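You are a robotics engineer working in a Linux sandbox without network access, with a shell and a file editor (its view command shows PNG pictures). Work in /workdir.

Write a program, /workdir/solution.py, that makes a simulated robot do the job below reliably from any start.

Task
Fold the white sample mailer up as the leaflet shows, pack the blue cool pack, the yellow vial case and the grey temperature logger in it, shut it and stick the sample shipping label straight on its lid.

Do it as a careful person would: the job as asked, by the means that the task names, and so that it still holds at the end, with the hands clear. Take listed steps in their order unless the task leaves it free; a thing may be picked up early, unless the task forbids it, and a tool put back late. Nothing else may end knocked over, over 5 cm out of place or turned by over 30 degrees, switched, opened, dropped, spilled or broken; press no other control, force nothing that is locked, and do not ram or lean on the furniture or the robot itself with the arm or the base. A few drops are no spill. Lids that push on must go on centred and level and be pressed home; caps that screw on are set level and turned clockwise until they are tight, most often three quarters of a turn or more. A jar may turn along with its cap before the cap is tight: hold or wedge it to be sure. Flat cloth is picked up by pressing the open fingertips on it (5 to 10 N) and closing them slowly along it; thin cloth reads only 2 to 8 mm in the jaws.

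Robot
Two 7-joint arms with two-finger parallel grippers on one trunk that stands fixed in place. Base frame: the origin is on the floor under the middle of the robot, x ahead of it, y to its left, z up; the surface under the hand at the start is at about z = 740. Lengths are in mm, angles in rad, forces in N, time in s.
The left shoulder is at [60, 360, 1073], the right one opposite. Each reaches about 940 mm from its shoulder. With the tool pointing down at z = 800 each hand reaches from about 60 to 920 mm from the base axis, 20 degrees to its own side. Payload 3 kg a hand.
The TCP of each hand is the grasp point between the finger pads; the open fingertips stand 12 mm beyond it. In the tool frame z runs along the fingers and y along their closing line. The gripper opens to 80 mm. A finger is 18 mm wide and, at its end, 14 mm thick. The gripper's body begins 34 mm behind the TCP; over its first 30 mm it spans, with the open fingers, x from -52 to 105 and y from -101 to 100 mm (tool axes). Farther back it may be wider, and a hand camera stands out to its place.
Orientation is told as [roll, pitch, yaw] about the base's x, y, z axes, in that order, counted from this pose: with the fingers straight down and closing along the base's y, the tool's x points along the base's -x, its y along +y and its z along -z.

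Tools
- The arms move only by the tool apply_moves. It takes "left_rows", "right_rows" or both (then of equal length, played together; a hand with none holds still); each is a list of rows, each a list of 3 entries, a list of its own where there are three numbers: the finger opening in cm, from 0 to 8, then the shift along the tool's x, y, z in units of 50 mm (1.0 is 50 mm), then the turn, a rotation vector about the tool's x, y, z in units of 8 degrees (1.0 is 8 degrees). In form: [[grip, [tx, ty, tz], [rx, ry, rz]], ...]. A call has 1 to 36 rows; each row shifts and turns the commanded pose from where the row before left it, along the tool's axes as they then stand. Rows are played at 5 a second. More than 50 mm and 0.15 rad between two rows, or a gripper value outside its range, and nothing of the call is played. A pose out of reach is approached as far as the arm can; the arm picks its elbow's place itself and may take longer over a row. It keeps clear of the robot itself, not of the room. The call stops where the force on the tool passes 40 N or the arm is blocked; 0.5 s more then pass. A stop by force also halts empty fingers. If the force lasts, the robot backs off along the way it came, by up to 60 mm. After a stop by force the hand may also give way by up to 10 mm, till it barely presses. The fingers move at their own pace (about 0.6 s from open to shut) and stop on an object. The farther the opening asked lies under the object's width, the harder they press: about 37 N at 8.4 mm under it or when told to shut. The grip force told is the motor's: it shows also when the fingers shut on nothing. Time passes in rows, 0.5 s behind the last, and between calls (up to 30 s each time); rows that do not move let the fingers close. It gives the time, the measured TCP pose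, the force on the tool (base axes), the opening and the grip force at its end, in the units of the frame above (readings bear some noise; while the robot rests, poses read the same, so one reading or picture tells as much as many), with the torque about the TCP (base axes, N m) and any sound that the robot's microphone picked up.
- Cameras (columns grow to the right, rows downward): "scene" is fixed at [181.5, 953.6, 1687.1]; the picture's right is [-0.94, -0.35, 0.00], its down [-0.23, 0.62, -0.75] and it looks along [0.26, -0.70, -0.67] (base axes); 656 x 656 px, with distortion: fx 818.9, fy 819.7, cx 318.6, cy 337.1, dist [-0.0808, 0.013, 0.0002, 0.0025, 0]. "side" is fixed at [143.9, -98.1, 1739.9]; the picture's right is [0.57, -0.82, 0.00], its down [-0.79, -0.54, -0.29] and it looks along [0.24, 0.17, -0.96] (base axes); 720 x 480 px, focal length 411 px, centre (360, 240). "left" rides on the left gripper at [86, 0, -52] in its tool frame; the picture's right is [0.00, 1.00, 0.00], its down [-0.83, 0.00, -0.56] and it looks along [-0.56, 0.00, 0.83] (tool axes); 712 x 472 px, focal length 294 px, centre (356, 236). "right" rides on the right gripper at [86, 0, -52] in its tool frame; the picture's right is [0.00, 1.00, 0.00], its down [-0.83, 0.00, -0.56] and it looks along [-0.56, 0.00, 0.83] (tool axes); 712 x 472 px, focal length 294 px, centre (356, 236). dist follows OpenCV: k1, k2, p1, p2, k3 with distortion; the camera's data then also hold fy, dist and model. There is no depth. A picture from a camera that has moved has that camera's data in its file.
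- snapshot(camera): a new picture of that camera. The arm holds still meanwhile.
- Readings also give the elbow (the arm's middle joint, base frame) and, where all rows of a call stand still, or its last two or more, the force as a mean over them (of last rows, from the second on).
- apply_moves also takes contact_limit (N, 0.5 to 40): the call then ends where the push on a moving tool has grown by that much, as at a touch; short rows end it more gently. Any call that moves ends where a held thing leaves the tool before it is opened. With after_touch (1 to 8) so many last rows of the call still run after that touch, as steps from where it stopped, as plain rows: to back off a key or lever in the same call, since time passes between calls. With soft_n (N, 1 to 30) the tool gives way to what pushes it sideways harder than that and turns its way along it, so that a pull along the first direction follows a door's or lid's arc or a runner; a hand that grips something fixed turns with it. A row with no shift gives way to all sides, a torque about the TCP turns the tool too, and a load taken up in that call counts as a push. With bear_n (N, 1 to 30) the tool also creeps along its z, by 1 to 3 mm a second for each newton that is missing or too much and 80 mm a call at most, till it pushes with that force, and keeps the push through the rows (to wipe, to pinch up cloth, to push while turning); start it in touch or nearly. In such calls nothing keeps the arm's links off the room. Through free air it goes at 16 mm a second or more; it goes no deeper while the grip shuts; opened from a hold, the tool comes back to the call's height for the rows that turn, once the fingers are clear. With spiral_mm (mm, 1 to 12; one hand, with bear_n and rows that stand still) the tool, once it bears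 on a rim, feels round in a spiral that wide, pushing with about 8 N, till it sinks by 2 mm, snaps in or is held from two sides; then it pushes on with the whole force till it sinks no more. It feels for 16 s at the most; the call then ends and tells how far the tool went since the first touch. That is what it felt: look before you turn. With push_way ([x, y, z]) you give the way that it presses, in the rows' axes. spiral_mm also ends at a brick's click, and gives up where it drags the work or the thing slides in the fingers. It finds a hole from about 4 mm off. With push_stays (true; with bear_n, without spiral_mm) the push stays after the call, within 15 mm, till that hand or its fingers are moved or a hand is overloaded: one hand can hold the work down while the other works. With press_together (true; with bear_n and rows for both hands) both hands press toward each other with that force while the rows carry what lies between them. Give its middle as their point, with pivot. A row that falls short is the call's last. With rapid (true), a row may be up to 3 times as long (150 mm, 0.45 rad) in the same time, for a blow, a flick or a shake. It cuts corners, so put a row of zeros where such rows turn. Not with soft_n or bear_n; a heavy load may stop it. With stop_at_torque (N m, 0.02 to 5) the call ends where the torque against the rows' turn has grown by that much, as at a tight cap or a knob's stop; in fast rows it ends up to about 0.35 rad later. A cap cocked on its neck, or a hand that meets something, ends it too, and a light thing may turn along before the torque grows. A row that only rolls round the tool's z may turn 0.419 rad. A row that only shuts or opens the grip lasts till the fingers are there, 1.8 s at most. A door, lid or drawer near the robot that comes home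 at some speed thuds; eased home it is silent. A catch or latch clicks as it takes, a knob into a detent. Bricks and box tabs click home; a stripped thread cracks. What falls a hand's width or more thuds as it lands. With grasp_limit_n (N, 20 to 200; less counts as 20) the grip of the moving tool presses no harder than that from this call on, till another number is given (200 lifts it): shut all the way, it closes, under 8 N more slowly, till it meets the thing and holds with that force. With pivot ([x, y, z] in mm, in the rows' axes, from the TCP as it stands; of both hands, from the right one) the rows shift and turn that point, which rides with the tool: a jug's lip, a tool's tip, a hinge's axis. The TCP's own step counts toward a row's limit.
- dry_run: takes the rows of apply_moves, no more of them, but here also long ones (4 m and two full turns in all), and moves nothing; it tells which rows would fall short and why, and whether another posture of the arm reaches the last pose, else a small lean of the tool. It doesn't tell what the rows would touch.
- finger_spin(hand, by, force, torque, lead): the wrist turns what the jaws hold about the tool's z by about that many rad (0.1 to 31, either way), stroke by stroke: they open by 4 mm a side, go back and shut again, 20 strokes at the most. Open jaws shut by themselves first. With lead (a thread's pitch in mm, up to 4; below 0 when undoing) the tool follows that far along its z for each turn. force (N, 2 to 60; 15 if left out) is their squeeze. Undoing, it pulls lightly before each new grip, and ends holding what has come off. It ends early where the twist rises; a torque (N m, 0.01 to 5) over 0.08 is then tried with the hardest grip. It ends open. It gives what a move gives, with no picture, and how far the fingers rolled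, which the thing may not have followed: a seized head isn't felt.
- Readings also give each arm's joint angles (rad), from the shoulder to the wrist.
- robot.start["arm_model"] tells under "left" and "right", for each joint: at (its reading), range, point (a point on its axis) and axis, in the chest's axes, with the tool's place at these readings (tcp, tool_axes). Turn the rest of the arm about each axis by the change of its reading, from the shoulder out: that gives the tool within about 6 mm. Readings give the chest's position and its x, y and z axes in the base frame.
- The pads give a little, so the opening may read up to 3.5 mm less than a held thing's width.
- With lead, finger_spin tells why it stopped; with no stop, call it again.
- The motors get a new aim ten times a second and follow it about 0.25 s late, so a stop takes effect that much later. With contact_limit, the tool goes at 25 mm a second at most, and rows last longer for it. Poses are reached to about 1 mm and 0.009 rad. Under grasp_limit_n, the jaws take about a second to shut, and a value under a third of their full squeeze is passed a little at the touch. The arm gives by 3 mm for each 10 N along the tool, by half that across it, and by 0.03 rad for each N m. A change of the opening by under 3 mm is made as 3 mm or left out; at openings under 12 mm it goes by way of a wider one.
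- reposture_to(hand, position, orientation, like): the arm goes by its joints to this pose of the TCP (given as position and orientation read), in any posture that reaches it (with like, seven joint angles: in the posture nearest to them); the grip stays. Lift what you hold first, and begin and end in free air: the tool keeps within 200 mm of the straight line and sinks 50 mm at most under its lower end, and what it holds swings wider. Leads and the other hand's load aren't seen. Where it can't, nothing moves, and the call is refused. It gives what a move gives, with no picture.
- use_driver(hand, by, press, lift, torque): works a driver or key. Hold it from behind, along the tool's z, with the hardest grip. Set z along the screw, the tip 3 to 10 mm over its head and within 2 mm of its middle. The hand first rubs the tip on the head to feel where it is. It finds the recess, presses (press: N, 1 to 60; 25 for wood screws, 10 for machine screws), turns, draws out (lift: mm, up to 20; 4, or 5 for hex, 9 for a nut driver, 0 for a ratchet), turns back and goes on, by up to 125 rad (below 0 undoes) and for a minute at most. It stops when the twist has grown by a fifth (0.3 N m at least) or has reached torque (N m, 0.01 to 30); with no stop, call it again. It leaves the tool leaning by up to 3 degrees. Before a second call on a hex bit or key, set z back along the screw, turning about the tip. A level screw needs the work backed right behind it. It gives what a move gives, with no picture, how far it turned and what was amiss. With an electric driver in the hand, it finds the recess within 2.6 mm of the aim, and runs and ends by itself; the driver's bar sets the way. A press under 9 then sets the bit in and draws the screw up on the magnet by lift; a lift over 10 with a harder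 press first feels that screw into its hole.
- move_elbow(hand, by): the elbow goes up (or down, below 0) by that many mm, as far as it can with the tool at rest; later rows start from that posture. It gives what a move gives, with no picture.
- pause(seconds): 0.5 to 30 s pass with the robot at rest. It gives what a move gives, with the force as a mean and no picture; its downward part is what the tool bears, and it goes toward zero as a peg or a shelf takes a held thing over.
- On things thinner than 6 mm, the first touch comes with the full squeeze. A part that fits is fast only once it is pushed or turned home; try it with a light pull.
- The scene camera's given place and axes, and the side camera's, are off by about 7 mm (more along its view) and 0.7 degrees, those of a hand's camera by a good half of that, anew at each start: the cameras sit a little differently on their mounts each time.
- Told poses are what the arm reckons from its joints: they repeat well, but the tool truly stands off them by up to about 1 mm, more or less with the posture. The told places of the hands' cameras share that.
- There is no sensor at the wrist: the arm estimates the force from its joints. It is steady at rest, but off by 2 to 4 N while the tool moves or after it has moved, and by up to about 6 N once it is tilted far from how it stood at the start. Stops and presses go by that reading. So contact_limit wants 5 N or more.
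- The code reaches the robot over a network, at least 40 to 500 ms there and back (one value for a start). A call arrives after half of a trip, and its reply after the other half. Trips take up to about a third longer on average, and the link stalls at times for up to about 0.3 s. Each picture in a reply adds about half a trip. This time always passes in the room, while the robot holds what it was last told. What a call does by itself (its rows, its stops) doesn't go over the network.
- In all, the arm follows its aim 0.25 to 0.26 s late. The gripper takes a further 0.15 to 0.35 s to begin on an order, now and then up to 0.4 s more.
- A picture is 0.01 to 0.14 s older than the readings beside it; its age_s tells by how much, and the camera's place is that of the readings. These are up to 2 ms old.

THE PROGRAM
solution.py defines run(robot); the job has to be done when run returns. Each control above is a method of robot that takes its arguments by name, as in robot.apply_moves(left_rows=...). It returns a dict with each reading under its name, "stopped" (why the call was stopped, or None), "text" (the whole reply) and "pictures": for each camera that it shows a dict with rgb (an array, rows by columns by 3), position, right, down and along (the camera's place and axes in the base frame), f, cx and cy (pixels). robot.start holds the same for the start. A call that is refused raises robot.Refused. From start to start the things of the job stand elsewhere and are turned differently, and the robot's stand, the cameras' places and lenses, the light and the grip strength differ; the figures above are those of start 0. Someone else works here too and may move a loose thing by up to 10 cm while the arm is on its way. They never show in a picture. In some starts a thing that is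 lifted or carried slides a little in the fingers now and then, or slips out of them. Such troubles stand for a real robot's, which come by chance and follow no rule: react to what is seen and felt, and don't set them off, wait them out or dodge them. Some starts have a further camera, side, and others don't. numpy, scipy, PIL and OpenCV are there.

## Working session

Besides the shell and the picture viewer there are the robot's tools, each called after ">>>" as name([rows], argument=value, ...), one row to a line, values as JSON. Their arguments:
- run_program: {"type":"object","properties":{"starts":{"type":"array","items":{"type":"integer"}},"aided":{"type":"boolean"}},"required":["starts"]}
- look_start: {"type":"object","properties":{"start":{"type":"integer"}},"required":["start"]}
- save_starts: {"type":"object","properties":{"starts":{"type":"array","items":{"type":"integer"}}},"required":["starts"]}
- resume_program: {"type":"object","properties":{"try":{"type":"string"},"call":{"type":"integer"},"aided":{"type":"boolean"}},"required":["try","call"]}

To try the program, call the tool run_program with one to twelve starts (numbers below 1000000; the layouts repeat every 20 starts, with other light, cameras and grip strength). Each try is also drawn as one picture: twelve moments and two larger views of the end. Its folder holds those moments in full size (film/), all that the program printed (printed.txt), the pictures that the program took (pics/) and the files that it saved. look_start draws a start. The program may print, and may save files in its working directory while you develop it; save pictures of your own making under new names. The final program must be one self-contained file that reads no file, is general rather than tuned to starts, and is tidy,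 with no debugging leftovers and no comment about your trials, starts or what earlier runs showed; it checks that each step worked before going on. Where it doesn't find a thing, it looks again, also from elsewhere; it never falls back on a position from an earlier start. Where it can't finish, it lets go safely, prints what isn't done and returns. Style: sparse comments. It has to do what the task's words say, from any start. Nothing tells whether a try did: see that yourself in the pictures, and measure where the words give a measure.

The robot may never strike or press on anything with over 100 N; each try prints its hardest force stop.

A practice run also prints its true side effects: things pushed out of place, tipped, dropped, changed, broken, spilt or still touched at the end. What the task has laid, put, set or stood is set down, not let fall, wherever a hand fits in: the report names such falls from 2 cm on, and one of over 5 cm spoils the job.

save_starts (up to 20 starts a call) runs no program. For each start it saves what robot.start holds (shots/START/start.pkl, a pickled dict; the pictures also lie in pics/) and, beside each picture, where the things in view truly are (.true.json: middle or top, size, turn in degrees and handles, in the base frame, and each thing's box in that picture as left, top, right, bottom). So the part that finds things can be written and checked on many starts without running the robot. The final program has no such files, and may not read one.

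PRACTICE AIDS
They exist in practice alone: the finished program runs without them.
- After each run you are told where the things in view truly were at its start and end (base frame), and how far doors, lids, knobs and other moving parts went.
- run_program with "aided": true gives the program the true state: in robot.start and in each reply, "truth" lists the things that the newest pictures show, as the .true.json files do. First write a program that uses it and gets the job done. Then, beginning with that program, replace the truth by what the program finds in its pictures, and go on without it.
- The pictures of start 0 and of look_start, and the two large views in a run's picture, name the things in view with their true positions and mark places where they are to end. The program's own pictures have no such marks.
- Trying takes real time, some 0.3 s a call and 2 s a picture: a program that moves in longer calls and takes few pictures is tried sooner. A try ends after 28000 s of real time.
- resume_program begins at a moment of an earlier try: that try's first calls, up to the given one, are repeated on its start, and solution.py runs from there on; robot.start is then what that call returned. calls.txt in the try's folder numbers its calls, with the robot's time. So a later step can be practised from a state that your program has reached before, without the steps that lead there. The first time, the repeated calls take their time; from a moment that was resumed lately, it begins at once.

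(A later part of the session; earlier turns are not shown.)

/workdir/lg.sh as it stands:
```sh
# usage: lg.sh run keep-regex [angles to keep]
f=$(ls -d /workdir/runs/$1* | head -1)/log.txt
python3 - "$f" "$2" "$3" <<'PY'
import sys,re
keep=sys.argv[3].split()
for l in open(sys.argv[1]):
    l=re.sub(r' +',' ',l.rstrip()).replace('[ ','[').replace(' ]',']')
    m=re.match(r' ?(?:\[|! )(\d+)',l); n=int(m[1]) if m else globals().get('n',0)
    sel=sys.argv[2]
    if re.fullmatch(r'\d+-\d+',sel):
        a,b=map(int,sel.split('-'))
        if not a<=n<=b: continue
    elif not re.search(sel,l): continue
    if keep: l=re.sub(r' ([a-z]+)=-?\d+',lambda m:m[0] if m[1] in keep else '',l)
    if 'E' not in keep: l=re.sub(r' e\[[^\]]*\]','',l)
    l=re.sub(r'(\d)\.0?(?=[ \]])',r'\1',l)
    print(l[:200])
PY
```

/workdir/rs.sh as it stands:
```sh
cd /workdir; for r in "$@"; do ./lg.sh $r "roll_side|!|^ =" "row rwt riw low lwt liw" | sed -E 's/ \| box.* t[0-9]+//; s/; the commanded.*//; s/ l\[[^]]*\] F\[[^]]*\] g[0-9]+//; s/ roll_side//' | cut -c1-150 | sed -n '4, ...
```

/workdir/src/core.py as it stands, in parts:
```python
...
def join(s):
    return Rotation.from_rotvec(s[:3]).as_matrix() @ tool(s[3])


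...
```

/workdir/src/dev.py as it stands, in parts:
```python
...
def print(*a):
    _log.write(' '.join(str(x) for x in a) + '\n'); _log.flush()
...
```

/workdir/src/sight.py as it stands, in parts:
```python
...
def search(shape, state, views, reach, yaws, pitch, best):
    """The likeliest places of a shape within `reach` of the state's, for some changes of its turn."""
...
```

```bash
cd /workdir; cat src/job.py; cat src/cell.py
```

```text
class Step(NamedTuple):
    name: str
    act: Callable
    done: Callable
    needs: tuple = ()
    creases: dict = None
    tries: int = 4


def near(cell, place, mm, degrees):
    x, y, yaw = spot(cell.box)
    return np.hypot(x - place[0], y - place[1]) < mm and abs(wrap(yaw - place[2])) < degrees


def past(**angles):
    return lambda cell: all(cell.box[name.replace('_', ' ')] > angle for name, angle in angles.items())


def survey(cell):
    cell.survey()
    choose_places(cell)


def job():
    """The steps in the leaflet's order. What a step needs is made sure of before each try, its creases are measured after."""
    def at_place(which, mm=15, degrees=6):
        return Step('moving the mailer', lambda cell: carry(cell, getattr(cell, which)), lambda cell: near(cell, getattr(cell, which), mm, degrees), (), {})

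    def ears(hand):
        rests = {f'{hand} {end} ear': angle for end, angle in EAR_REST.items()}
        return Step(f'folding the {hand} ears', partial(fold_ears, hand=hand), past(**rests), (at_home,), {'front': 77, 'back': 73, **dict.fromkeys(rests, 86)})

    found = Step('finding the items', Cell.find_items, lambda cell: len({*cell.places, *cell.packed}) == len(ITEMS))
    cleared = Step('clearing the bench', clear_bench, lambda cell: len(cell.places) == len(ITEMS) and not in_the_way(cell), (found,), None, 9)
    seen = Step('looking at the blank', Cell.look, lambda cell: cell.looking)
    laid = Step('placing the blank', slide_blank, lambda cell: cell.box['front'] > FRONT_RAISED or near(cell, cell.start, 4, 2), (cleared, seen), {}, 6)
    at_start, at_home = at_place('start'), at_place('home')
    yield Step('surveying the bench', survey, lambda cell: cell.home is not None)
    yield cleared
    yield Step('folding the front wall', fold_front, past(front=65), (seen, laid), {'front': 78})
    yield Step('creasing the back wall', lift_back, past(back=22), (at_start,), {'front': 77, 'back': 39})
    yield Step('folding the back wall', fold_back, past(back=58), (at_start,), {'back': 76, 'lid': 0})
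    yield from map(ears, HANDS)
    for hand in HANDS[::-1]:
        wall = f'{hand} wall'
        yield Step(f'creasing the {wall}', partial(crease_side, hand=hand), past(**{wall: 19}), (ears(hand), at_home),
                   {wall: 28, f'{hand} back ear': 84, f'{hand} front ear': 86})
        yield Step(f'locking the {wall}', partial(roll_side, hand=hand), lambda cell, hand=hand: hand in cell.locked, (at_home,),
                   dict.fromkeys(('front', 'back', wall, f'{hand} top', f'{hand} inner'), 90))
    for name in ITEMS:
        yield Step(f'packing the {name}', partial(pack, name=name), lambda cell, name=name: name in cell.packed, (at_home, found), {})
    yield Step('folding the right wing', fold_right_wing, past(right_wing=85), (at_home,), {'lid': 0, 'right wing': 97})
    yield Step('folding the left wing and the tuck flap', fold_left_wing_and_tuck, past(left_wing=85, tuck=40), (at_place('home', 25, 10),),
               {'lid': 0, 'left wing': 97, 'tuck': 52})
    yield Step('shutting the lid', shut_lid, past(lid=86, tuck=74), (), {'lid': 91, 'tuck': 88})
    yield Step('laying the label on the lid', lay_label, lambda cell: cell.labelled, (), {'lid': 91})
    yield Step('pressing the label down', press_label, lambda cell: cell.labelled and cell.pressed and near(cell, cell.pressed, 8, 5), (), {'lid': 91})


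def tried(cell, name, act):
    try:
        act(cell)
        return True
    except Trouble as why:
        print(f'{name}: {why}')
        cell.retreat()
        return False


def achieve(cell, step):
    for _ in range(step.tries):
        if step.done(cell):
            return
        for need in step.needs:
            achieve(cell, need)
        if step.done(cell):
            return
        tried(cell, step.name, step.act)
        if step.creases is not None and not any(tried(cell, 'looking', lambda cell: cell.look(step.creases)) for _ in range(3)):
            raise GiveUp('the hands get no view of the mailer')
    if not step.done(cell):
        raise GiveUp(f'{step.name} failed {step.tries} times')


def run(robot):
    cell, steps = Cell(robot), list(job())
    try:
        while steps:
            achieve(cell, steps[0])
            steps.pop(0)
        print('The mailer is folded, packed, shut and labelled.')
    except (GiveUp, Trouble, robot.Refused) as why:
        cell.retreat()
        print(f'Stopped, since {why}. Not done:', ', '.join(step.name for step in steps))



SURE = 0.62
VANTAGES = [(x, y, heading) for heading in (0, -70) for x, y in ((600, 270), (460, 420), (440, 150), (640, 120))]


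class Cell(Arms):
    """The arms, and what their cameras have shown of the bench."""

    def __init__(self, robot):
        super().__init__(robot)
        self.mount = {h: np.zeros(6) for h in HANDS}
        self.box = {'x': 520, 'y': 0, 'yaw': -90, **dict.fromkeys(MAILER.crease, 0)}
        self.places, self.locked, self.packed = {}, set(), set()
        self.edge = self.leaflet = self.feeder = self.start = self.home = None
        self.labelled, self.laden, self.pressed, self.seen = False, None, None, None

    def snap(self, hand):
        return View(self.robot.snapshot(camera=hand)['pictures'][hand], hand, self.opening(hand), self.mount)

    def travel(self, poses, height):
        """Up to a height and on to each hand's pose; an arm that is or gets wound up goes there by its joints."""
        poses = {h: gripping(pose, 0) if h == self.laden else pose for h, pose in poses.items()}
        straight = {h: [lifted(self.pose(h), height), poses[h]] for h in poses if not self.wound(h)}
        if straight:
            self.attempt(straight)
        for hand, pose in poses.items():
            if self.wound(hand) or apart(self.pose(hand), pose) > 12:
                self.fly(hand, pose)

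    def overview(self, x=520, y=390, heading=0):
        self.frame(x, 0, -90)
        self.travel({h: at((SIDE[h] * y, 0, 300), sided(h, heading, 8, 180), 80) for h in HANDS}, 300)
        return [self.snap(h) for h in HANDS]

    def seek(self, what, finder, views, enough):
        """Runs a finder on the pictures, and on new ones from other vantages till it is sure enough."""
        for vantage in [None] + VANTAGES:
            worth, state = finder(self.overview(*vantage) if vantage else views)
            if worth > enough:
                return state
        raise GiveUp(f'the {what} is nowhere to be seen')

    def survey(self):
        """Finds the blank, calibrates the hand cameras on it, and finds all else."""
        views = self.overview()
        self.box = self.seek('mailer', lambda views: locate(MAILER, self.box, views, (230, 260), np.arange(0, 360, 6), 14), views, 0.4)
        middle = placed(70 * Y, spot(self.box))
        for hand in HANDS:
            self.frame(*middle[:2], -90)
            for a in (45, -45, -135):
                self.go({hand: at((SIDE[hand] * 70 * cos(a), 70 * sin(a), 220), sided(hand, a), 80)})
                views.append(self.snap(hand))
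            self.go({hand: at((SIDE[hand] * 330, -60, 300), sided(hand, 0), 80)})
        self.box = refine(MAILER, self.box, views, PLACE, (12, 9, 5, 3, 2, 2), self.mount)
        if min(merit(MAILER, self.box, [view]) for view in views[2:]) < 0.55:
            self.mount = {h: np.zeros(6) for h in HANDS}
            raise Trouble('the pictures of the blank disagree')
        self.edge = self.seek('bench edge', lambda views: locate(BENCH, dict(x=380, y=0, yaw=-90), views, (190, 0), (-3, 0, 3), 4), views[:2], 0.4)['x']
        behind = dict(x=self.edge + 450, y=0, yaw=-90)
        self.leaflet = self.seek('leaflet', lambda views: locate(LEAFLET, behind, views, (120, 300), range(-8, 9, 4), 10), views, 0.33)
        self.feeder = self.seek('label', lambda views: discover(FEEDER, views, self.edge), views, 0.55)
        self.find_items(views)

    def find_items(self, views=None):
        views = views or self.overview()
        for name in ITEMS:
            if name not in {*self.places, *self.packed}:
                self.places[name] = self.seek(name, lambda views: discover(ITEMS[name], views, self.edge), views, 0.72)

    def both_sides(self):
        x, y, yaw = spot(self.box)
        self.frame(max(x, 425), y, yaw if abs(wrap(yaw + 90)) < 12 else -90)
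        self.travel({h: at((SIDE[h] * 135, -20, 200), sided(h, -20, 20, -20), 80) for h in HANDS}, 200)
        return [self.snap(h) for h in HANDS]

    def look(self, expected=None):
        """Measures the mailer's place and creases and sees what lies in it; the work frame is then the mailer's."""
        expected, views = expected or {}, self.both_sides()
        worth, box = fit_mailer(self.box, views, expected, 14, 4)
        if worth < SURE:
            box = fit_mailer(self.box, views + self.overview(), expected, 154, 40)[1]
            self.box.update({k: box[k] for k in PLACE})
            views = self.both_sides()
            worth, box = fit_mailer(self.box, views, expected, 14, 4)
        if worth < SURE:
            worth, box = fit_mailer(box, views, {name: box[name] for name in MAILER.crease}, 14, 4)
        if worth < 0.45:
            raise GiveUp('the mailer is not to be made out')
        self.box = box
        self.frame(*spot(box))
        self.seen = self.read
        if box['lid'] > 80:
            self.labelled = printed_on(spot(box), LABEL_U, LID_TOP, views)
        elif len(self.locked) == 2:
            self.packed |= {name for name in ITEMS if name not in self.places and lies_in(box, ITEMS[name], views)}

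    @property
    def looking(self):
        return self.seen is self.read

    def glance(self, hand):
        """Makes sure on the way down that the mailer still lies where it did."""
        self.sync(hand)
        view = self.snap(hand)
        good, seen = agreement(MAILER, self.box, view, MAILER.edges(self.box, view))
        if (good * seen).sum() < 0.45 * seen.sum():
            raise Trouble('the mailer is not where it was')

    def retreat(self):
        """Draws both hands back by the way they came, the one that holds the card last, or else straight up."""
        for hand in sorted(HANDS, key=lambda h: h in self.pushes or h == self.holder):
            try:
                self.back_out(hand)
            except Trouble:
                p, R, _ = self.pose(hand)
                grip = min(self.opening(hand) + 16, 80)
                self.attempt({hand: (p, R, grip)}, wait=3)
                self.attempt({hand: (p - 60 * R[:, 2], R, grip)}, 40)
            self.attempt({hand: lifted(self.pose(hand), 200)}, 100)
        self.holder = None
```

```bash
cd /workdir; for s in 146 149 159 152 158; do echo == $s; ./lg.sh 104_start$s "roll_side|hold_ears|!|^ =" "row rwt riw fw bw" | sed -E 's/; the commanded.*//; s/ roll_side//' | awk '/hold_ears/{f=1} f' | cut -c1-210 | head -24; done
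```

```text
== 146
[218 hold_ears:1159] l[-117.3 -1.1 91.3] F[-2 -1 3] g80 | box [-0.5 -0.1 1] y0.1 t0 bw=71 fw=78
[219 hold_ears:1161] l[-90.6 2.6 69.9] F[-3 -4 12] g80 | box [-0.5 -0.1 2] y0.1 t0 bw=71 fw=78
[220 hold_ears:1162] l[-91.3 0.2 64.2] F[-3 0 14] g44 | box [-0.5 -0.1 1] y0.1 t0 bw=92 fw=89
[222:1189] l[-91.2 0.1 64.1] F[-3 -1 15] g43 r[256.5 -7.8 136.5] F[0 0 0] g14 | box [-0.5 -0.1 1] y0.1 t0 bw=92 fw=89 riw=1
[223:1191] l[-91 -0.8 64.3] F[-4 -1 13] g44 r[235.3 -8.7 44.5] F[0 0 1] g14 | box [-0.5 -0.1 1] y0.1 t0 bw=92 fw=88 riw=1 rwt=1
[224:1192] l[-99.6 2.4 64.1] F[-19 2 14] g44 r[124.5 -8.9 123.8] F[25 -4 4] g9 | box [-19.5 -0.1 5] y-0.9 t2 bw=92 riw=9 row=61 rwt=9
[225:1193] l[-100.9 2.5 64] F[-23 2 14] g44 r[156.6 -8.7 122.9] F[18 -3 2] g75 | box [-21.5 -0 5] y-0.9 t2 bw=92 fw=90 riw=11 rwt=11
[226:1194] l[-91.2 -0.6 63.6] F[-6 -2 15] g44 r[104.6 -8.7 45.3] F[-1 -1 1] g80 | box [-14.8 -4.4 1] y-0.9 t0 riw=-1 row=21 rwt=-2
[227:1196] l[-91.2 -0.6 63.6] F[-5 -2 14] g44 r[81.1 -9.7 45.3] F[1 0 0] g32 | box [-14.8 -4.4 1] y-0.9 t0 riw=-1 row=22 rwt=-2
[228:1199] l[-91.2 -0.6 63.6] F[-5 -2 14] g44 r[79 -9.3 29.7] F[0 1 0] g36 | box [-14.8 -4.4 1] y-0.9 t0 bw=92 riw=-1 row=22 rwt=-2
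[229:1199] l[-91.2 -0.7 63.6] F[-5 -2 14] g44 r[83.4 -9.3 25.4] F[-1 1 0] g26 | box [-14.8 -4.4 1] y-0.9 t0 bw=92 riw=-1 row=17 rwt=-2
[230:1199] l[-89.4 -1.5 63.9] F[-2 -4 15] g44 r[90 -8.9 25.5] F[-5 2 0] g4 | box [-8.8 -4.7 1] y-0.9 t0 riw=-1 row=19 rwt=-2
[231:1199] l[-89.9 -1.7 63.7] F[-2 -3 14] g43 r[90.2 -8.7 24.6] F[-3 1 8] g4 | box [-8.8 -4.7 1] y-0.9 t0 riw=-1 row=12 rwt=-2
[232:1199] l[-89.9 -1.8 63.5] F[-2 -3 13] g43 r[90.4 -7.9 23.1] F[0 -1 13] g4 | box [-8.8 -4.7 1] y-0.9 t0
[233:1199] l[-90.1 -1.4 63.7] F[-2 -4 14] g43 r[90.2 -7.8 23] F[1 -2 19] g4 | box [-8.8 -4.7 1] y-0.9 t0
 ! 234 stopped in row 3 (right hand): the force on the tool passed its limit at 40 N
[234:1199] l[-90 -1.3 64.5] F[-2 -2 7] g44 r[90.7 -10.3 15.6] F[0 0 1] g26 | box [-8.8 -4.7 1] y-0.9 t0
[236:1199] l[-90.1 -0.7 64.4] F[-2 -2 14] g44 r[90.9 -8.6 23.7] F[-3 0 -3] g4 | box [-6.7 -3.8 5] y0.1 t2 row=4
[237:1199] l[-89 -0.8 64.2] F[-1 -1 13] g44 r[90.6 -8.1 20.1] F[-2 0 -1] g4 | box [-6.7 -3.8 3] y0.1 t1 row=5
[238:1199] l[-88.7 -0.9 64.2] F[-1 -1 12] g44 r[90.6 -7.6 17.4] F[-2 0 1] g4 | box [-6.7 -3.8 1] y0.1 t0 row=6
[239:1199] l[-88.8 -0.3 64] F[-2 -1 14] g43 r[90 -7.1 16.6] F[-1 0 6] g4 | box [-6.7 -3.8 1] y0.1 t0 row=3
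[240:1199] l[-89 -0.7 64.1] F[-2 -2 14] g44 r[83.3 -8.6 24.4] F[0 -1 -1] g26 | box [-6.7 -3.8 2] y0.1 t0 row=10
[241:1199] l[-88.7 -0.8 64.1] F[-2 -2 14] g44 r[89.8 -8.2 24.5] F[-4 1 0] g4 | box [-5.7 -2.8 2] y0.1 t0 row=10
[242:1199] l[-89 -0.6 63.8] F[-2 -1 15] g43 r[88.7 -7.2 23.1] F[-4 0 7] g3 | box [-5.7 -2.8 1] y0.1 t0 row=10
== 149
[237 hold_ears:1159] l[-116.2 -1.8 91.2] F[3 1 1] g80 | box [0.8 -0.3 1] y0.4 t0 bw=72 fw=76
[238 hold_ears:1161] l[-91.1 0.6 70.4] F[1 -1 11] g80 | box [0.8 -0.3 2] y0.4 t0 bw=72 fw=76
[239 hold_ears:1162] l[-91.9 -0.3 64.2] F[2 0 12] g43 | box [0.8 -0.3 1] y0.4 t0 bw=91 fw=88
[241:1189] l[-91.6 -0.3 64] F[1 0 12] g43 r[255.7 -7.4 135.3] F[1 -1 2] g14 | box [0.8 -0.3 1] y0.4 t0 bw=92 fw=88 riw=1
[242:1191] l[-91.5 -0.3 63.8] F[2 0 14] g43 r[235.6 -8.3 44.8] F[1 1 1] g14 | box [0.8 -0.3 1] y0.4 t0 bw=92 fw=89 riw=1 rwt=1
[243:1192] l[-100.4 2.7 64.1] F[-10 4 12] g44 r[124.2 -8 124.4] F[22 -4 7] g9 | box [-20.2 0.5 5] y-0.6 t2 bw=92 riw=9 row=62 rwt=9
[244:1193] l[-102.1 3.4 63.8] F[-16 4 15] g44 r[156.1 -9.2 122.4] F[15 -3 2] g77 | box [-24.2 0.5 5] y-0.6 t2 bw=92 fw=92 riw=10 rwt=10
[245:1194] l[-91.2 0.4 63.5] F[4 0 14] g43 r[104.7 -7.7 45.6] F[0 0 3] g80 | box [-14.2 -3.4 1] y-0.6 t0 riw=4 row=19 rwt=2
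[246:1196] l[-91.1 0.4 63.5] F[4 0 14] g43 r[80.9 -7.7 45.9] F[1 -1 1] g32 | box [-14.2 -3.4 1] y-0.6 t0 riw=4 row=22 rwt=2
[247:1199] l[-91.2 0.5 63.5] F[4 0 14] g43 r[78.9 -7.4 30.7] F[0 -1 1] g36 | box [-14.2 -3.4 1] y-0.6 t0 riw=4 row=22 rwt=2
[248:1199] l[-91.1 0.4 63.5] F[4 0 14] g43 r[83.6 -7.4 26.1] F[-1 0 2] g26 | box [-14.2 -3.4 1] y-0.6 t0 riw=4 row=18 rwt=2
[249:1199] l[-89.3 -0.7 64.2] F[5 -1 15] g43 r[89 -7.2 26.6] F[-6 1 1] g4 | box [-10.2 -3.4 1] y-0.6 t0 riw=4 row=12 rwt=2
[250:1199] l[-89.5 -0.8 63.7] F[4 0 14] g43 r[89.4 -6.5 25.5] F[-4 -1 8] g4 | box [-10.2 -3.4 1] y-0.6 t0 riw=4 row=10 rwt=2
[251:1199] l[-89.7 -0.7 63.4] F[4 0 13] g43 r[89.4 -6.5 24.7] F[-3 0 13] g4 | box [-10.2 -3.4 1] y-0.6 t0 riw=4 row=5 rwt=2
[252:1199] l[-89.8 -1.1 63.3] F[3 -1 13] g43 r[89.6 -5.8 23.9] F[-2 -2 19] g4 | box [-10.2 -3.4 1] y-0.6 t0 riw=4 rwt=2
[253:1199] l[-89.8 -1.5 63.4] F[3 -3 15] g43 r[84 -7.6 25.9] F[2 0 1] g26 | box [-10.2 -3.4 1] y-0.6 t0 riw=4 row=5 rwt=2
[254:1199] l[-89.3 -1.4 63.5] F[4 -3 14] g43 r[88.7 -7.1 26.6] F[-5 2 1] g4 | box [-9.2 -3.4 2] y0.4 t0 riw=4 row=8 rwt=2
[255:1199] l[-89.3 -1.1 63.4] F[5 -2 14] g43 r[89.1 -6.9 25.5] F[-3 -1 10] g4 | box [-9.2 -3.4 1] y0.4 t0 riw=4 row=4 rwt=2
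[256:1199] l[-89.4 -1.2 63.4] F[4 -2 13] g43 r[89.1 -6.6 25] F[-1 -2 15] g4 | box [-9.2 -3.4 1] y0.4 t0 riw=4 rwt=2
[257:1199] l[-89.4 -1.2 63.4] F[4 -1 13] g43 r[89 -6.5 25] F[-1 -2 22] g4 | box [-9.2 -2.4 1] y0.4 t0 riw=4 rwt=2
[258:1199] l[-89.6 -1.4 63.5] F[3 -3 14] g43 r[83.6 -7.8 25.7] F[1 1 1] g26 | box [-9.2 -2.4 1] y0.4 t0 riw=4 row=6 rwt=2
[259:1199] l[-89.5 -1.3 63.5] F[3 -3 14] g43 r[89 -7.1 26.2] F[-4 2 1] g4 | box [-9.2 -2.4 1] y0.4 t0 riw=4 row=8 rwt=2
[260:1199] l[-89.6 -1.1 63.4] F[3 -2 13] g43 r[89 -6.8 25.7] F[-1 -2 10] g4 | box [-9.2 -2.4 1] y0.4 t0 riw=4 row=4 rwt=2
[261:1199] l[-89.7 -1.1 63.4] F[3 -3 13] g43 r[88.8 -6.5 25.6] F[-2 -2 15] g4 | box [-9.2 -2.4 1] y0.4 t0 riw=4 rwt=2
== 159
[228 hold_ears:1159] l[-115.9 -0.5 92.2] F[-2 2 1] g80 | box [0.7 0.7 1] y-0.1 t0 bw=72 fw=77
[229 hold_ears:1161] l[-91 1.4 70.3] F[-4 0 12] g79 | box [0.7 0.7 2] y-0.1 t0 bw=72 fw=77
[230 hold_ears:1162] l[-91.8 -0.9 63.7] F[-4 1 13] g43 | box [0.7 0.7 1] y-0.1 t0 bw=92 fw=91
[232:1189] l[-91.6 -0.8 63.6] F[-4 1 14] g43 r[253.4 -8 139.4] F[-2 2 1] g14 | box [0.7 0.7 1] y-0.1 t0 bw=92 fw=91 riw=1
[233:1191] l[-91.5 -0.9 63.7] F[-4 0 14] g43 r[234.4 -8 48] F[-2 3 1] g14 | box [0.7 0.7 1] y-0.1 t0 bw=92 fw=91 riw=1 rwt=1
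[234:1192] l[-101 2.6 63.8] F[-18 5 12] g44 r[123.9 -9 123.3] F[21 -3 4] g10 | box [-21.3 0.7 5] y-0.1 t2 bw=92 riw=9 row=62 rwt=8
[235:1193] l[-102 2.9 63.7] F[-22 5 14] g44 r[156 -8.7 121.9] F[14 -3 0] g77 | box [-23.3 1.8 5] y-0.1 t2 bw=92 fw=92 riw=10 rwt=10
[236:1194] l[-92.1 -0.5 63.7] F[-4 2 13] g43 r[104.5 -7.5 45.5] F[1 2 0] g80 | box [-15.3 -3.3 1] y-1.1 t0 riw=-2 row=21 rwt=-1
[237:1196] l[-92 -0 63.6] F[-2 3 13] g43 r[81 -7.8 45.5] F[2 1 0] g32 | box [-15.3 -3.3 1] y-1.1 t0 riw=-2 row=24 rwt=-1
[238:1199] l[-92 -0.5 63.7] F[-2 3 13] g43 r[79.2 -7.8 31.1] F[-1 0 -2] g36 | box [-15.3 -3.3 1] y-1.1 t0 riw=-2 row=24 rwt=-1
[239:1199] l[-92 -0.6 63.7] F[-2 3 13] g43 r[83.5 -8.2 25.7] F[-2 1 -1] g26 | box [-15.3 -3.3 1] y-1.1 t0 riw=-2 row=18 rwt=-1
[240:1199] l[-89.8 -1.6 64.2] F[1 2 15] g43 r[89.3 -7.2 26.8] F[-6 3 -2] g3 | box [-8.3 -3.3 1] y-0.1 t0 riw=-1 row=18 rwt=-1
[241:1199] l[-90.2 -1.5 64] F[-1 1 13] g43 r[89.5 -6.9 26] F[-5 2 6] g3 | box [-8.3 -3.3 1] y-0.1 t0 riw=-1 row=17 rwt=-1
[242:1199] l[-90.6 -1.4 63.7] F[1 1 14] g43 r[90 -6.1 23.7] F[-3 1 10] g4 | box [-8.3 -3.3 1] y-0.1 t0
[243:1199] l[-90.6 -1.4 63.7] F[1 2 14] g43 r[90 -6 23.6] F[-1 -2 18] g4 | box [-8.3 -3.3 1] y-0.1 t0
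[244:1199] l[-90.6 -2.1 63.9] F[-1 -1 14] g43 r[83.4 -8.1 25.8] F[0 0 -3] g26 | box [-8.3 -3.3 1] y-0.1 t0 row=7
[245:1199] l[-89.8 -2.2 63.7] F[0 0 14] g43 r[89.5 -6.7 26.1] F[-4 3 -1] g3 | box [-7.3 -3.3 1] y-0.1 t0 row=10
[246:1199] l[-90 -1.9 63.6] F[1 0 12] g43 r[89.6 -6.6 25.7] F[-3 1 8] g3 | box [-7.3 -3.3 1] y-0.1 t0 row=6
[247:1199] l[-90.1 -1.5 63.6] F[-1 0 15] g43 r[89.7 -6.1 25.1] F[0 1 16] g4 | box [-7.3 -3.3 1] y-0.1 t0
[248:1199] l[-90.1 -1.5 63.6] F[-1 0 15] g43 r[89.5 -5.9 24.6] F[-1 1 20] g4 | box [-7.3 -3.3 1] y-0.1 t0
[249:1199] l[-90.2 -2 63.8] F[-1 -1 13] g43 r[83.7 -7.5 25.9] F[0 1 -1] g26 | box [-7.3 -3.3 1] y-0.1 t0 row=9
[250:1199] l[-89.8 -1.8 63.8] F[0 0 13] g43 r[89.2 -6.4 26.2] F[-6 4 0] g3 | box [-6.3 -2.3 2] y0.9 t0 row=10
[251:1199] l[-89.9 -1.6 63.7] F[1 1 15] g43 r[89.1 -6.3 25.9] F[-6 1 9] g3 | box [-6.3 -2.3 1] y0.9 t0 row=7
[252:1199] l[-90 -1.3 63.6] F[1 2 14] g43 r[89.5 -6.1 25.3] F[-3 3 15] g4 | box [-6.3 -2.3 1] y0.9 t0
== 152
[235 hold_ears:1159] l[-115.5 -2 91.3] F[0 -2 1] g80 | box [-1.4 -0.4 1] y-0.2 t0 bw=72 fw=75
[236 hold_ears:1161] l[-92 1.2 70.2] F[-2 -2 12] g80 | box [-1.4 -0.4 2] y-0.2 t0 bw=72 fw=75
[237 hold_ears:1162] l[-92.6 0.2 64.4] F[-4 -2 13] g44 | box [-1.4 -0.4 1] y-0.2 t0 bw=90 fw=89
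[239:1189] l[-92.4 0.2 64.3] F[-4 -2 13] g44 r[253.8 -8.2 139.4] F[2 -1 1] g14 | box [-1.4 -0.4 1] y-0.2 t0 bw=90 fw=88 riw=1
[240:1191] l[-92.2 0.2 64.4] F[-3 -3 13] g44 r[234.7 -7.5 50.2] F[1 -1 -2] g14 | box [-1.4 -0.4 1] y-0.2 t0 bw=90 fw=88 riw=1 rwt=1
[241:1192] l[-91.9 0.1 64.3] F[-3 -2 13] g44 r[117.1 -7.8 124.4] F[1 2 -1] g14 | box [-1.4 -0.4 2] y-0.2 t0 riw=5 row=84 rwt=6
[242:1193] l[-91.9 0.1 64.3] F[-4 -2 13] g44 r[151.2 -7.8 124.2] F[1 1 0] g80 | box [-1.4 -0.4 1] y-0.2 t0 bw=91 riw=5 row=84 rwt=5
[243:1194] l[-91.8 0.1 64.3] F[-3 -2 13] g44 r[104.2 -7.5 48.1] F[-1 1 3] g80 | box [-1.4 -0.4 1] y-0.2 t0 riw=40 row=89 rwt=98
[244:1196] l[-91.7 0.1 64.2] F[-2 -1 13] g44 r[81.1 -7.8 46.7] F[0 0 1] g32 | box [-1.4 -0.4 1] y-0.2 t0 riw=44 row=89 rwt=98
[245:1199] l[-91.8 -0 64.2] F[-2 -1 13] g44 r[78.7 -7.7 32.2] F[-1 1 2] g36 | box [-1.4 -0.4 1] y-0.2 t0 riw=50 row=89 rwt=98
[246:1199] l[-91.8 0.1 64.2] F[-2 -3 14] g44 r[81.8 -7.5 30] F[-6 -4 8] g25 | box [-1.4 -0.4 1] y-0.2 t0 riw=60 row=90 rwt=99
[247:1199] l[-90.9 0.1 64.2] F[0 -1 13] g44 r[88.4 -7.6 31] F[-8 0 8] g18 | box [1.6 -0.4 1] y-0.2 t0 riw=88 row=89 rwt=80
[248:1199] l[-91 0.2 64] F[0 -2 15] g44 r[88.5 -7.6 31] F[-5 -3 19] g18 | box [1.6 -0.4 1] y-0.2 t0 riw=89 row=89 rwt=80
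[249:1199] l[-91.1 0.2 64] F[0 -1 15] g44 r[88.5 -7.6 30.9] F[-3 -5 26] g17 | box [1.6 -0.4 1] y-0.2 t0 riw=91 row=89 rwt=78
[250:1199] l[-91.2 0.1 64] F[-1 -1 14] g44 r[88.7 -7.1 29] F[-1 -6 27] g17 | box [1.6 -0.4 1] y-0.2 t0 riw=92 row=89 rwt=77
[251:1199] l[-91.3 0.2 64.1] F[-1 -1 13] g44 r[84.5 -7.2 27.2] F[2 1 3] g26 | box [1.6 -0.4 1] y-0.2 t0 riw=72 row=90 rwt=89
[252:1199] l[-90.9 0.2 64.3] F[1 -1 13] g44 r[89 -7.8 28.1] F[-7 1 5] g18 | box [2.6 -0.4 1] y-0.2 t0 riw=91 row=89 rwt=78
[253:1199] l[-91 0.3 64.2] F[0 0 14] g44 r[89.1 -7.8 28.2] F[-3 -3 17] g18 | box [2.6 -0.4 1] y-0.2 t0 riw=92 row=89 rwt=78
[254:1199] l[-91 0.3 64.2] F[0 0 14] g44 r[89.1 -7.8 28.2] F[-1 -5 24] g18 | box [2.6 -0.4 1] y-0.2 t0 riw=92 row=89 rwt=78
[255:1199] l[-91 0.2 64.3] F[0 0 14] g44 r[89.2 -7.7 28.2] F[1 -7 31] g18 | box [2.6 -0.4 1] y-0.2 t0 riw=92 row=89 rwt=78
[256:1199] l[-91.3 0.5 64.1] F[0 -1 15] g44 r[84.4 -7.2 27] F[0 1 3] g26 | box [2.6 -0.4 1] y-0.2 t0 riw=71 row=90 rwt=90
[257:1199] l[-90.8 0.4 64.1] F[1 -1 15] g44 r[89.8 -7.9 28.4] F[-3 1 1] g17 | box [3.6 -0.4 1] y-0.2 t0 riw=92 row=89 rwt=77
[258:1199] l[-90.8 0.3 64.1] F[0 0 14] g44 r[89.9 -7.8 28.4] F[2 -5 13] g17 | box [3.6 -0.4 1] y-0.2 t0 riw=93 row=89 rwt=77
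[259:1199] l[-90.9 0.3 64.1] F[0 0 14] g44 r[89.9 -7.8 28.4] F[4 -7 20] g17 | box [3.6 -0.4 1] y-0.2 t0 riw=93 row=89 rwt=77
== 158
[217 hold_ears:1159] l[-116.9 -1.9 91.4] F[-2 2 -2] g80 | box [0.7 0.4 1] y0.4 t0 bw=72 fw=77
[218 hold_ears:1161] l[-91.8 2 70.5] F[-2 1 7] g80 | box [0.7 0.4 2] y0.4 t0 bw=71 fw=77
[219 hold_ears:1162] l[-92.6 0.6 64.7] F[-4 1 9] g44 | box [0.7 0.4 1] y0.4 t0 bw=90 fw=88
[221:1189] l[-92.5 0.6 64.3] F[-4 0 13] g44 r[250.3 -6.8 142.9] F[-1 0 -1] g31 | box [0.7 0.4 1] y0.4 t0 bw=90 fw=88
[222:1191] l[-92.4 0.6 64.3] F[-4 0 15] g44 r[232.8 -8.6 52.2] F[0 -2 -1] g14 | box [0.7 0.4 1] y0.4 t0 bw=90 fw=88 rwt=1
[223:1192] l[-92.3 0.4 64.2] F[-3 1 14] g44 r[116 -8.6 122.6] F[-1 1 1] g14 | box [0.7 0.4 1] y0.4 t0 riw=5 row=86 rwt=6
[224:1193] l[-92.3 0.3 64.2] F[-3 1 14] g44 r[151.2 -8.5 122.4] F[-2 -1 0] g80 | box [0.7 0.4 2] y0.4 t0 riw=4 row=85 rwt=5
[225:1194] l[-92.1 0.2 64.2] F[-2 0 14] g44 r[104 -8.9 44.7] F[-3 -1 2] g80 | box [0.7 -0.6 1] y0.4 t0 riw=41 row=90 rwt=99
[226:1196] l[-91.7 0.4 64.1] F[-2 1 14] g44 r[81.1 -8.9 44.6] F[-2 1 3] g32 | box [0.7 -0.6 1] y0.4 t0 riw=43 row=89 rwt=98
[227:1199] l[-91.7 0.4 64] F[-2 1 14] g44 r[78.8 -8.8 29.2] F[-1 0 2] g36 | box [0.7 -0.6 1] y0.4 t0 riw=51 row=89 rwt=98
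 ! 228 stopped in row 6 (right hand): the held thing left the tool
[228:1199] l[-92 0.6 63.8] F[-2 1 15] g44 r[82.1 -8.2 28.3] F[0 0 2] g26 | box [-0.3 0.4 1] y0.4 t0 riw=69 row=89 rwt=90
[230:1199] l[-92 0.6 63.8] F[-3 1 15] g44 r[83.2 -8 26.7] F[-4 1 1] g26 | box [-0.3 0.4 1] y0.4 t0 riw=68 row=89 rwt=94
[231:1199] l[-90.2 0.8 64] F[0 0 14] g44 r[87.8 -8.2 27.4] F[-10 1 2] g20 | box [2.7 0.4 1] y0.4 t0 riw=82 row=89 rwt=84
[232:1199] l[-90.3 0.8 64] F[0 1 13] g44 r[88.2 -7.9 27.6] F[-6 -2 14] g20 | box [2.7 0.4 1] y0.4 t0 riw=84 row=89 rwt=83
[233:1199] l[-90.4 0.7 64] F[-1 1 13] g44 r[88.2 -7.9 27.6] F[-3 -7 22] g20 | box [2.7 0.4 1] y0.4 t0 riw=84 row=89 rwt=83
[234:1199] l[-90.5 0.7 64] F[-1 1 13] g44 r[88.2 -7.9 27.6] F[-1 -9 29] g20 | box [2.7 0.4 1] y0.4 t0 riw=84 row=89 rwt=83
[235:1199] l[-90.6 0.8 64] F[-1 0 14] g44 r[84.3 -7.4 26.6] F[0 -1 4] g26 | box [2.7 0.4 1] y0.4 t0 riw=70 row=90 rwt=91
[236:1199] l[-90.5 0.8 63.9] F[-1 0 15] g44 r[87.4 -7.7 27.2] F[-10 1 3] g21 | box [2.7 0.4 1] y0.4 t0 riw=80 row=89 rwt=85
[237:1199] l[-90.5 0.8 64] F[-1 0 14] g44 r[87.6 -7.7 27.3] F[-8 -3 14] g21 | box [2.7 0.4 1] y0.4 t0 riw=81 row=89 rwt=85
[238:1199] l[-90.5 0.8 64] F[-1 2 13] g44 r[87.9 -7.6 27.5] F[-5 -7 21] g20 | box [2.7 0.4 1] y0.4 t0 riw=83 row=89 rwt=84
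[239:1199] l[-90.5 0.7 64] F[-1 2 13] g44 r[88.1 -7.7 27.7] F[-3 -7 26] g20 | box [2.7 0.4 1] y0.4 t0 riw=84 row=89 rwt=83
[240:1199] l[-90.7 0.8 63.9] F[-2 0 15] g44 r[84.8 -7.4 26.7] F[1 0 5] g27 | box [2.7 0.4 1] y0.4 t0 riw=70 row=89 rwt=91
[241:1199] l[-90.5 0.7 64] F[-1 0 13] g44 r[87.9 -7.8 27.3] F[-9 2 3] g21 | box [2.7 0.4 1] y0.4 t0 riw=80 row=89 rwt=85
```

```bash
cd /workdir; cat src/dev.py | sed -n 1,72p; cat res2.py; cat sq.py
```

```text
# ---- development only ----
import sys as _sys, time as _time, pickle as _pickle, traceback as _tb
np.set_printoptions(precision=1, suppress=True, linewidth=200)
_log = open('log.txt', 'w'); _sf = open('states.pkl', 'wb'); RESUME = None; STOP = None; _print = print
def print(*a):
    _log.write(' '.join(str(x) for x in a) + '\n'); _log.flush()
TN = {'front': 'front wall', 'back': 'back wall', 'lid': 'lid', 'tuck': 'tuck flap'}
for _h in HANDS:
    TN.update({f'{_h} {a}': f'{_h} {b}' for a, b in (('front ear', 'front ear'), ('back ear', 'back ear'), ('wall', 'outer wall'), ('top', 'wall top'), ('inner', 'inner wall'), ('wing', 'lid wing'))})
IN = {'cool pack': 'blue cool pack', 'vial case': 'yellow vial case', 'logger': 'grey temperature logger', 'label': 'sample shipping label'}
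KEEP = 'aim grip pushes origin axes yaw mount box places locked packed edge leaflet feeder start home labelled laden pressed clicks trails holder'.split()
def _stack():
    f = _sys._getframe(); o = []
    while f: o.append((f.f_code.co_name, f.f_lineno)); f = f.f_back
    return [x for x in o if x[0] not in ('_stack', 'swing', 'repose', 'stroke', '_fine', '_look', 'call', 'go', 'attempt', 'show', 'snap', '<listcomp>', 'travel', 'bring', '<dictcomp>', '<genexpr>')]
class Spy:
    def __init__(s, robot):
        s.r = robot; s.start = robot.start; s.Refused = robot.Refused; s.T = {}; s.n = 0; s.upd(s.start); s.last = s.start; s.step = 'survey'
    def upd(s, st):
        s.fresh = set()
        for t in st.get('truth', []):
            n = t['name'].replace('white sample mailer ', ''); s.T[n] = t; s.fresh.add(n)
    def __getattr__(s, name):
        def call(**kw):
            c = s.cell
            try: st = getattr(s.r, name)(**kw); s.n += 1
            except s.Refused as e: print('  refused', s.n, name, str(e)[:150], _stack()[1][0], _stack()[2][0]); s.n += 1; raise
            if name == 'dry_run':
                if 'short by' in st['text']: print('  dry', s.n, ' '.join(st['text'].split())[:150])
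                return st
            s.upd(st)
            if 'clock' in st: s.last = st
            if name == 'snapshot':
                _pickle.dump(dict(pic={k: {**v, 'rgb': cv2.imencode('.png', v['rgb'])[1]} for k, v in st['pictures'].items()}, truth=s.T, fresh=s.fresh, stack=[x[0] for x in _stack()], step=s.step, mount=c.mount, box=c.box, locked=c.locked, frame=(*c.origin[:2], c.yaw), read={k: v for k, v in s.last.items() if k.startswith(HANDS)}), open(f'shot{s.n:04d}.pkl', 'wb'))
                return st
            txt = [l for l in st['text'].split('\n') if l and not l.startswith(('clock', 'left_', 'right_', 'chest', 'left joints allow', 'right joints allow', 'stops so far'))]
            if txt: print('  !', s.n, ' / '.join(t.replace('(the readings are from after the stop); the commanded pose is now the measured one', '').replace('out of reach, approached as far as the arm can', 'OOR')[:200] for t in txt))
            if name == 'reposture_to': print('  fly', s.n, kw['hand'][0], ' '.join(f'{a:.1f}' for a in kw['like']), '->', ' '.join(f'{a:.1f}' for a in st[kw['hand'] + '_joint angles']), _stack()[1][0], _stack()[2][0]); return st
            show(c, [h for h in HANDS if h + '_rows' in kw])
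            return st
        return call
def show(c, hands):
    s = c.robot; o = f"[{s.n} t={s.last['clock']:.0f} %s:%d]" % _stack()[0]
    for h in HANDS:
        p, F = c.local(s.last[h + '_position']), c.axes.T @ s.last[h + '_force']
        if h in hands or np.linalg.norm(F) > 6:
            q = vec(*s.last[h + '_joint angles']); mg = np.minimum(q - (-2.86, -1.73, -2.86, .1, -2.86, -.58, -3.65), (2.86, 1.73, 2.86, 3.04, 2.86, 3.12, 2.08) - q)
            if mg.min() < 0.12: o += f" J{h[0]}{mg.argmin() + 1}:{mg.min():.2f}"
            o += f" {h[0]}{p} e{p - c.pose(h)[0]} F{F.round().astype(int)} g{s.last[h + '_opening']:.0f}"
    m = s.T.get('white sample mailer')
    if m: o += f" | box {c.local(m['centre'])} y{wrap(m['yaw'] - c.yaw):.1f} t{m['tilt']} "
    ab = lambda n: ''.join(w[0] for w in n.split()); t = s.T.get(IN['label'])
    if t and 'label' in s.step: o += f"LAB{c.local(t['centre'])} y{wrap(t['yaw'] - c.yaw):.0f} t{t['tilt']} z{vec(*t.get('foot_top_z', (0, 0))) - 740} "
    print(o + ' '.join(f"{ab(n)}={t['now']:.0f}" for n, t in sorted(s.T.items()) if 'now' in t and n in s.fresh and abs(t['now']) > 0.9))
def things(c, tag):
    T = c.robot.T
    if T: print('  #', tag, *[f"{n}: {c.local(T[t]['centre'])} y{wrap(T[t]['yaw'] - c.yaw):.0f} t{T[t]['tilt']}" for n, t in IN.items() if t in T])
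FINE = ()
def _fine(c, paths, *a, **k):
    if _stack()[0][0] in FINE and len(paths) == 1 and isinstance(next(iter(paths.values())), list):
        (h, ps), = paths.items()
        for p in ps:
            why = Arms.attempt(c, {h: p}, *a, **k)
            if why: return why
    else: return Arms.attempt(c, paths, *a, **k)
def keep(cell):
    spy = cell.robot; _pickle.dump(dict(k=spy.k, n=spy.n, T=spy.T, cell={a: getattr(cell, a) for a in KEEP}), _sf); _sf.flush()
def _fit(old, views, expected, reach, turn, fit=fit_mailer):
    w, b = fit(old, views, expected, reach, turn)
    if w < SURE or reach > 14: print(f'  fit reach {reach} worth {w:.2f}', vec(*spot(b)))
# res2.py RUN:K RUN:K ... : one solution that resumes any of these at step K
import sys,pickle,glob
out=[]; S0=pickle.load(open('shots/3/start.pkl','rb'))
for a in sys.argv[1:]:
    r,k=a.split(':'); d=glob.glob(f'runs/{r}*')[0]; f=open(d+'/states.pkl','rb'); S=[]
    try:
        while True: S.append(pickle.load(f))
    except EOFError: pass
    s=next(s for s in S if s['k']==int(k)); s['arm']={k:S0[k] for k in ('arm_model','chest position')}; out.append(s); print(d,'call',s['n'])
open('solution.py','a').write(f'\nRESUME={pickle.dumps(out)!r}\n')
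import sys,re,glob
for pat in sys.argv[1:]:
  for d in sorted(glob.glob(f'runs/{pat}*')):
    L=open(d+'/log.txt').read().split('\n'); out=[]; side=None; n=0
    for l in L:
        if l.startswith('STEP'):
            side='r' if 'locking the right' in l else 'l' if 'locking the left' in l else None
            if side: out.append(f'\n {side}:'); n=0
        elif side and 'click' in l: out.append('CLICK')
        elif side and 'stopped' in l and 'held thing' not in l: out.append('STOP')
        elif side and 'roll_side' in l:
            a=dict(re.findall(r' (\w+)=(-?\d+)',l)); m=re.search(side+r'\[([^\]]*)\] e\[[^\]]*\] F\[([^\]]*)\] g(\d+)',l)
            if m and side+'wt' in a and int(a.get(side+'iw',0))>15 and n<7:
                n+=1; out.append(f"{a[side+'wt']}/{a.get(side+'iw')}f{a.get('fw','')}b{a.get('bw','')}(z{float(m[1].split()[2]):.0f},F{m[2].split()[2]},g{m[3]})")
    print(d[5:],*out)
```

```bash
cd /workdir; cat > hw.py <<'E'
import sys,re,glob
for run in sys.argv[1:]:
  for d in sorted(glob.glob(f'runs/{run}*')):
    L=[re.sub(r' +',' ',l.rstrip()).replace('[ ','[').replace(' ]',']') for l in open(d+'/log.txt')]
    for i,l in enumerate(L):
        if l.startswith('STEP 7'):
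            rs=[x for x in L[i:i+40] if 'roll_side' in x or 'hold_ears' in x]
            j=[k for k,x in enumerate(rs) if 'roll_side' in x][0:]
            def g(x,k):
                m=re.search(r' '+k+r'=(-?[\d.]+)',x); return m[1] if m else '.'
            out=[]
            for x in rs[2:9]:
                out.append('/'.join(g(x,k) for k in ('bw','fw','l','rlw','row')))
            print(d[5:],' '.join(out)); break
E
python3 hw.py 095 104; grep -m3 "roll_side" runs/104_start146/log.txt | cut -c1-400
```

```text
095_start120 72/75/././. 91/89/././. 91/89/././. 91/89/././. ././././86 ././././86 ././././90
095_start122 71/76/././. 90/88/././. 90/88/././. 90/88/././. ././././85 ././././86 ././././89
095_start123 66/76/././. 88/85/././. 89/86/././. 89/87/././. 89/87/././. 90/././1/. ././././18
095_start124 72/75/././. 91/89/././. 90/90/././. 90/90/././. ./90/././84 ././././85 ././././86
095_start126 64/77/././. 88/84/././. 90/86/././. 90/87/././. 90/86/././. ./././1/86 ././././86
095_start127 72/75/././. 91/88/././. 91/88/././. 91/88/././. ././././85 ././././87 ././././87
095_start131 72/76/././. 92/89/././. 92/89/././. 92/89/././. 92/90/././. ././././71
095_start132 66/74/././. 88/86/././. 88/86/././. 88/86/././. ././././86 ././././87 ././././88
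095_start135 64/77/././. 87/85/././. 90/87/././. 90/88/././. 90/88/././. 90/././1/85 ././././87
095_start136 72/74/././. 90/88/././. 90/89/././. 90/89/././. ././././86 ././././86 ././././90
095_start137 66/75/././. 87/84/././. 91/86/././. 91/87/././. 91/87/././. ././././86 ././././87
095_start139 65/76/././. 88/84/././. 90/87/././. 90/87/././. 90/87/././. ././././85 ././././87
104_start140 72/75/././. 91/89/././. 91/89/././. 91/89/././. ././././85 91/./././85 ././././90
104_start141 71/77/././. 91/89/././. 92/90/././. 92/90/././. ./././-1/85 92/././-2/85 ././././90
104_start142 71/77/././. 91/88/././. 91/88/././. 91/88/././. ././././85 92/././-1/85 ././././89
104_start143 65/73/././. 87/84/././. 90/86/././. 90/86/././. 90/86/././. ././././85 89/./././84
104_start146 71/78/1/./. 92/89/././. 92/89/././. 92/88/././. 92/./././61 92/90/./1/. ././././21
104_start149 72/76/2/./. 91/88/1/./. 92/88/1/./. 92/89/././. 92/./././62 92/92/././. ././././19
104_start151 72/76/././. 91/88/././. 91/89/././. 91/89/././. ./././-2/85 92/././-2/85 ././././90
104_start152 72/75/././. 90/89/././. 90/88/././. 90/88/././. ././././84 91/./././84 ././././89
104_start153 65/76/././. 88/85/././. 91/87/././. 91/87/././. 91/88/././. ././././85 ././././84
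104_start156 72/75/././. 91/88/././. 91/89/././. 91/89/././. ././././85 91/./././85 ././././90
104_start158 71/77/././. 90/88/././. 90/88/././. 90/88/././. ././././86 ././././85 ././././90
104_start159 72/77/././. 92/91/././. 92/91/././. 92/91/././. 92/./././62 92/92/./4/. ././././21
[217 t=499 roll_side:1185] r[279.7 -20.1 223.5] e[-0.3 -0.1  1.2] F[ 0 -1  0] g80 | box [-0.5 -0.1  1. ] y0.1 t0 fw=78 lbe=85 lfe=85 liw=1 llw=1 l=1 riw=1
[222 t=515 roll_side:1189] l[-91.2   0.1  64.1] e[ 0.1 -0.  -0.1] F[-3 -1 15] g43 r[256.5  -7.8 136.5] e[0.2 0.2 1.6] F[0 0 0] g14 | box [-0.5 -0.1  1. ] y0.1 t0 bw=92 fw=89 lbe=88 lfe=80 liw=1 llw=1 riw=1
[223 t=517 roll_side:1191] l[-91.   -0.8  64.3] e[ 0.4 -0.9  0.1] F[-4 -1 13] g44 r[235.3  -8.7  44.5] e[-0.9 -0.7 -0.4] F[0 0 1] g14 | box [-0.5 -0.1  1. ] y0.1 t0 bw=92 fw=88 lbe=88 lfe=80 liw=1 llw=1 riw=1 rwt=1
```

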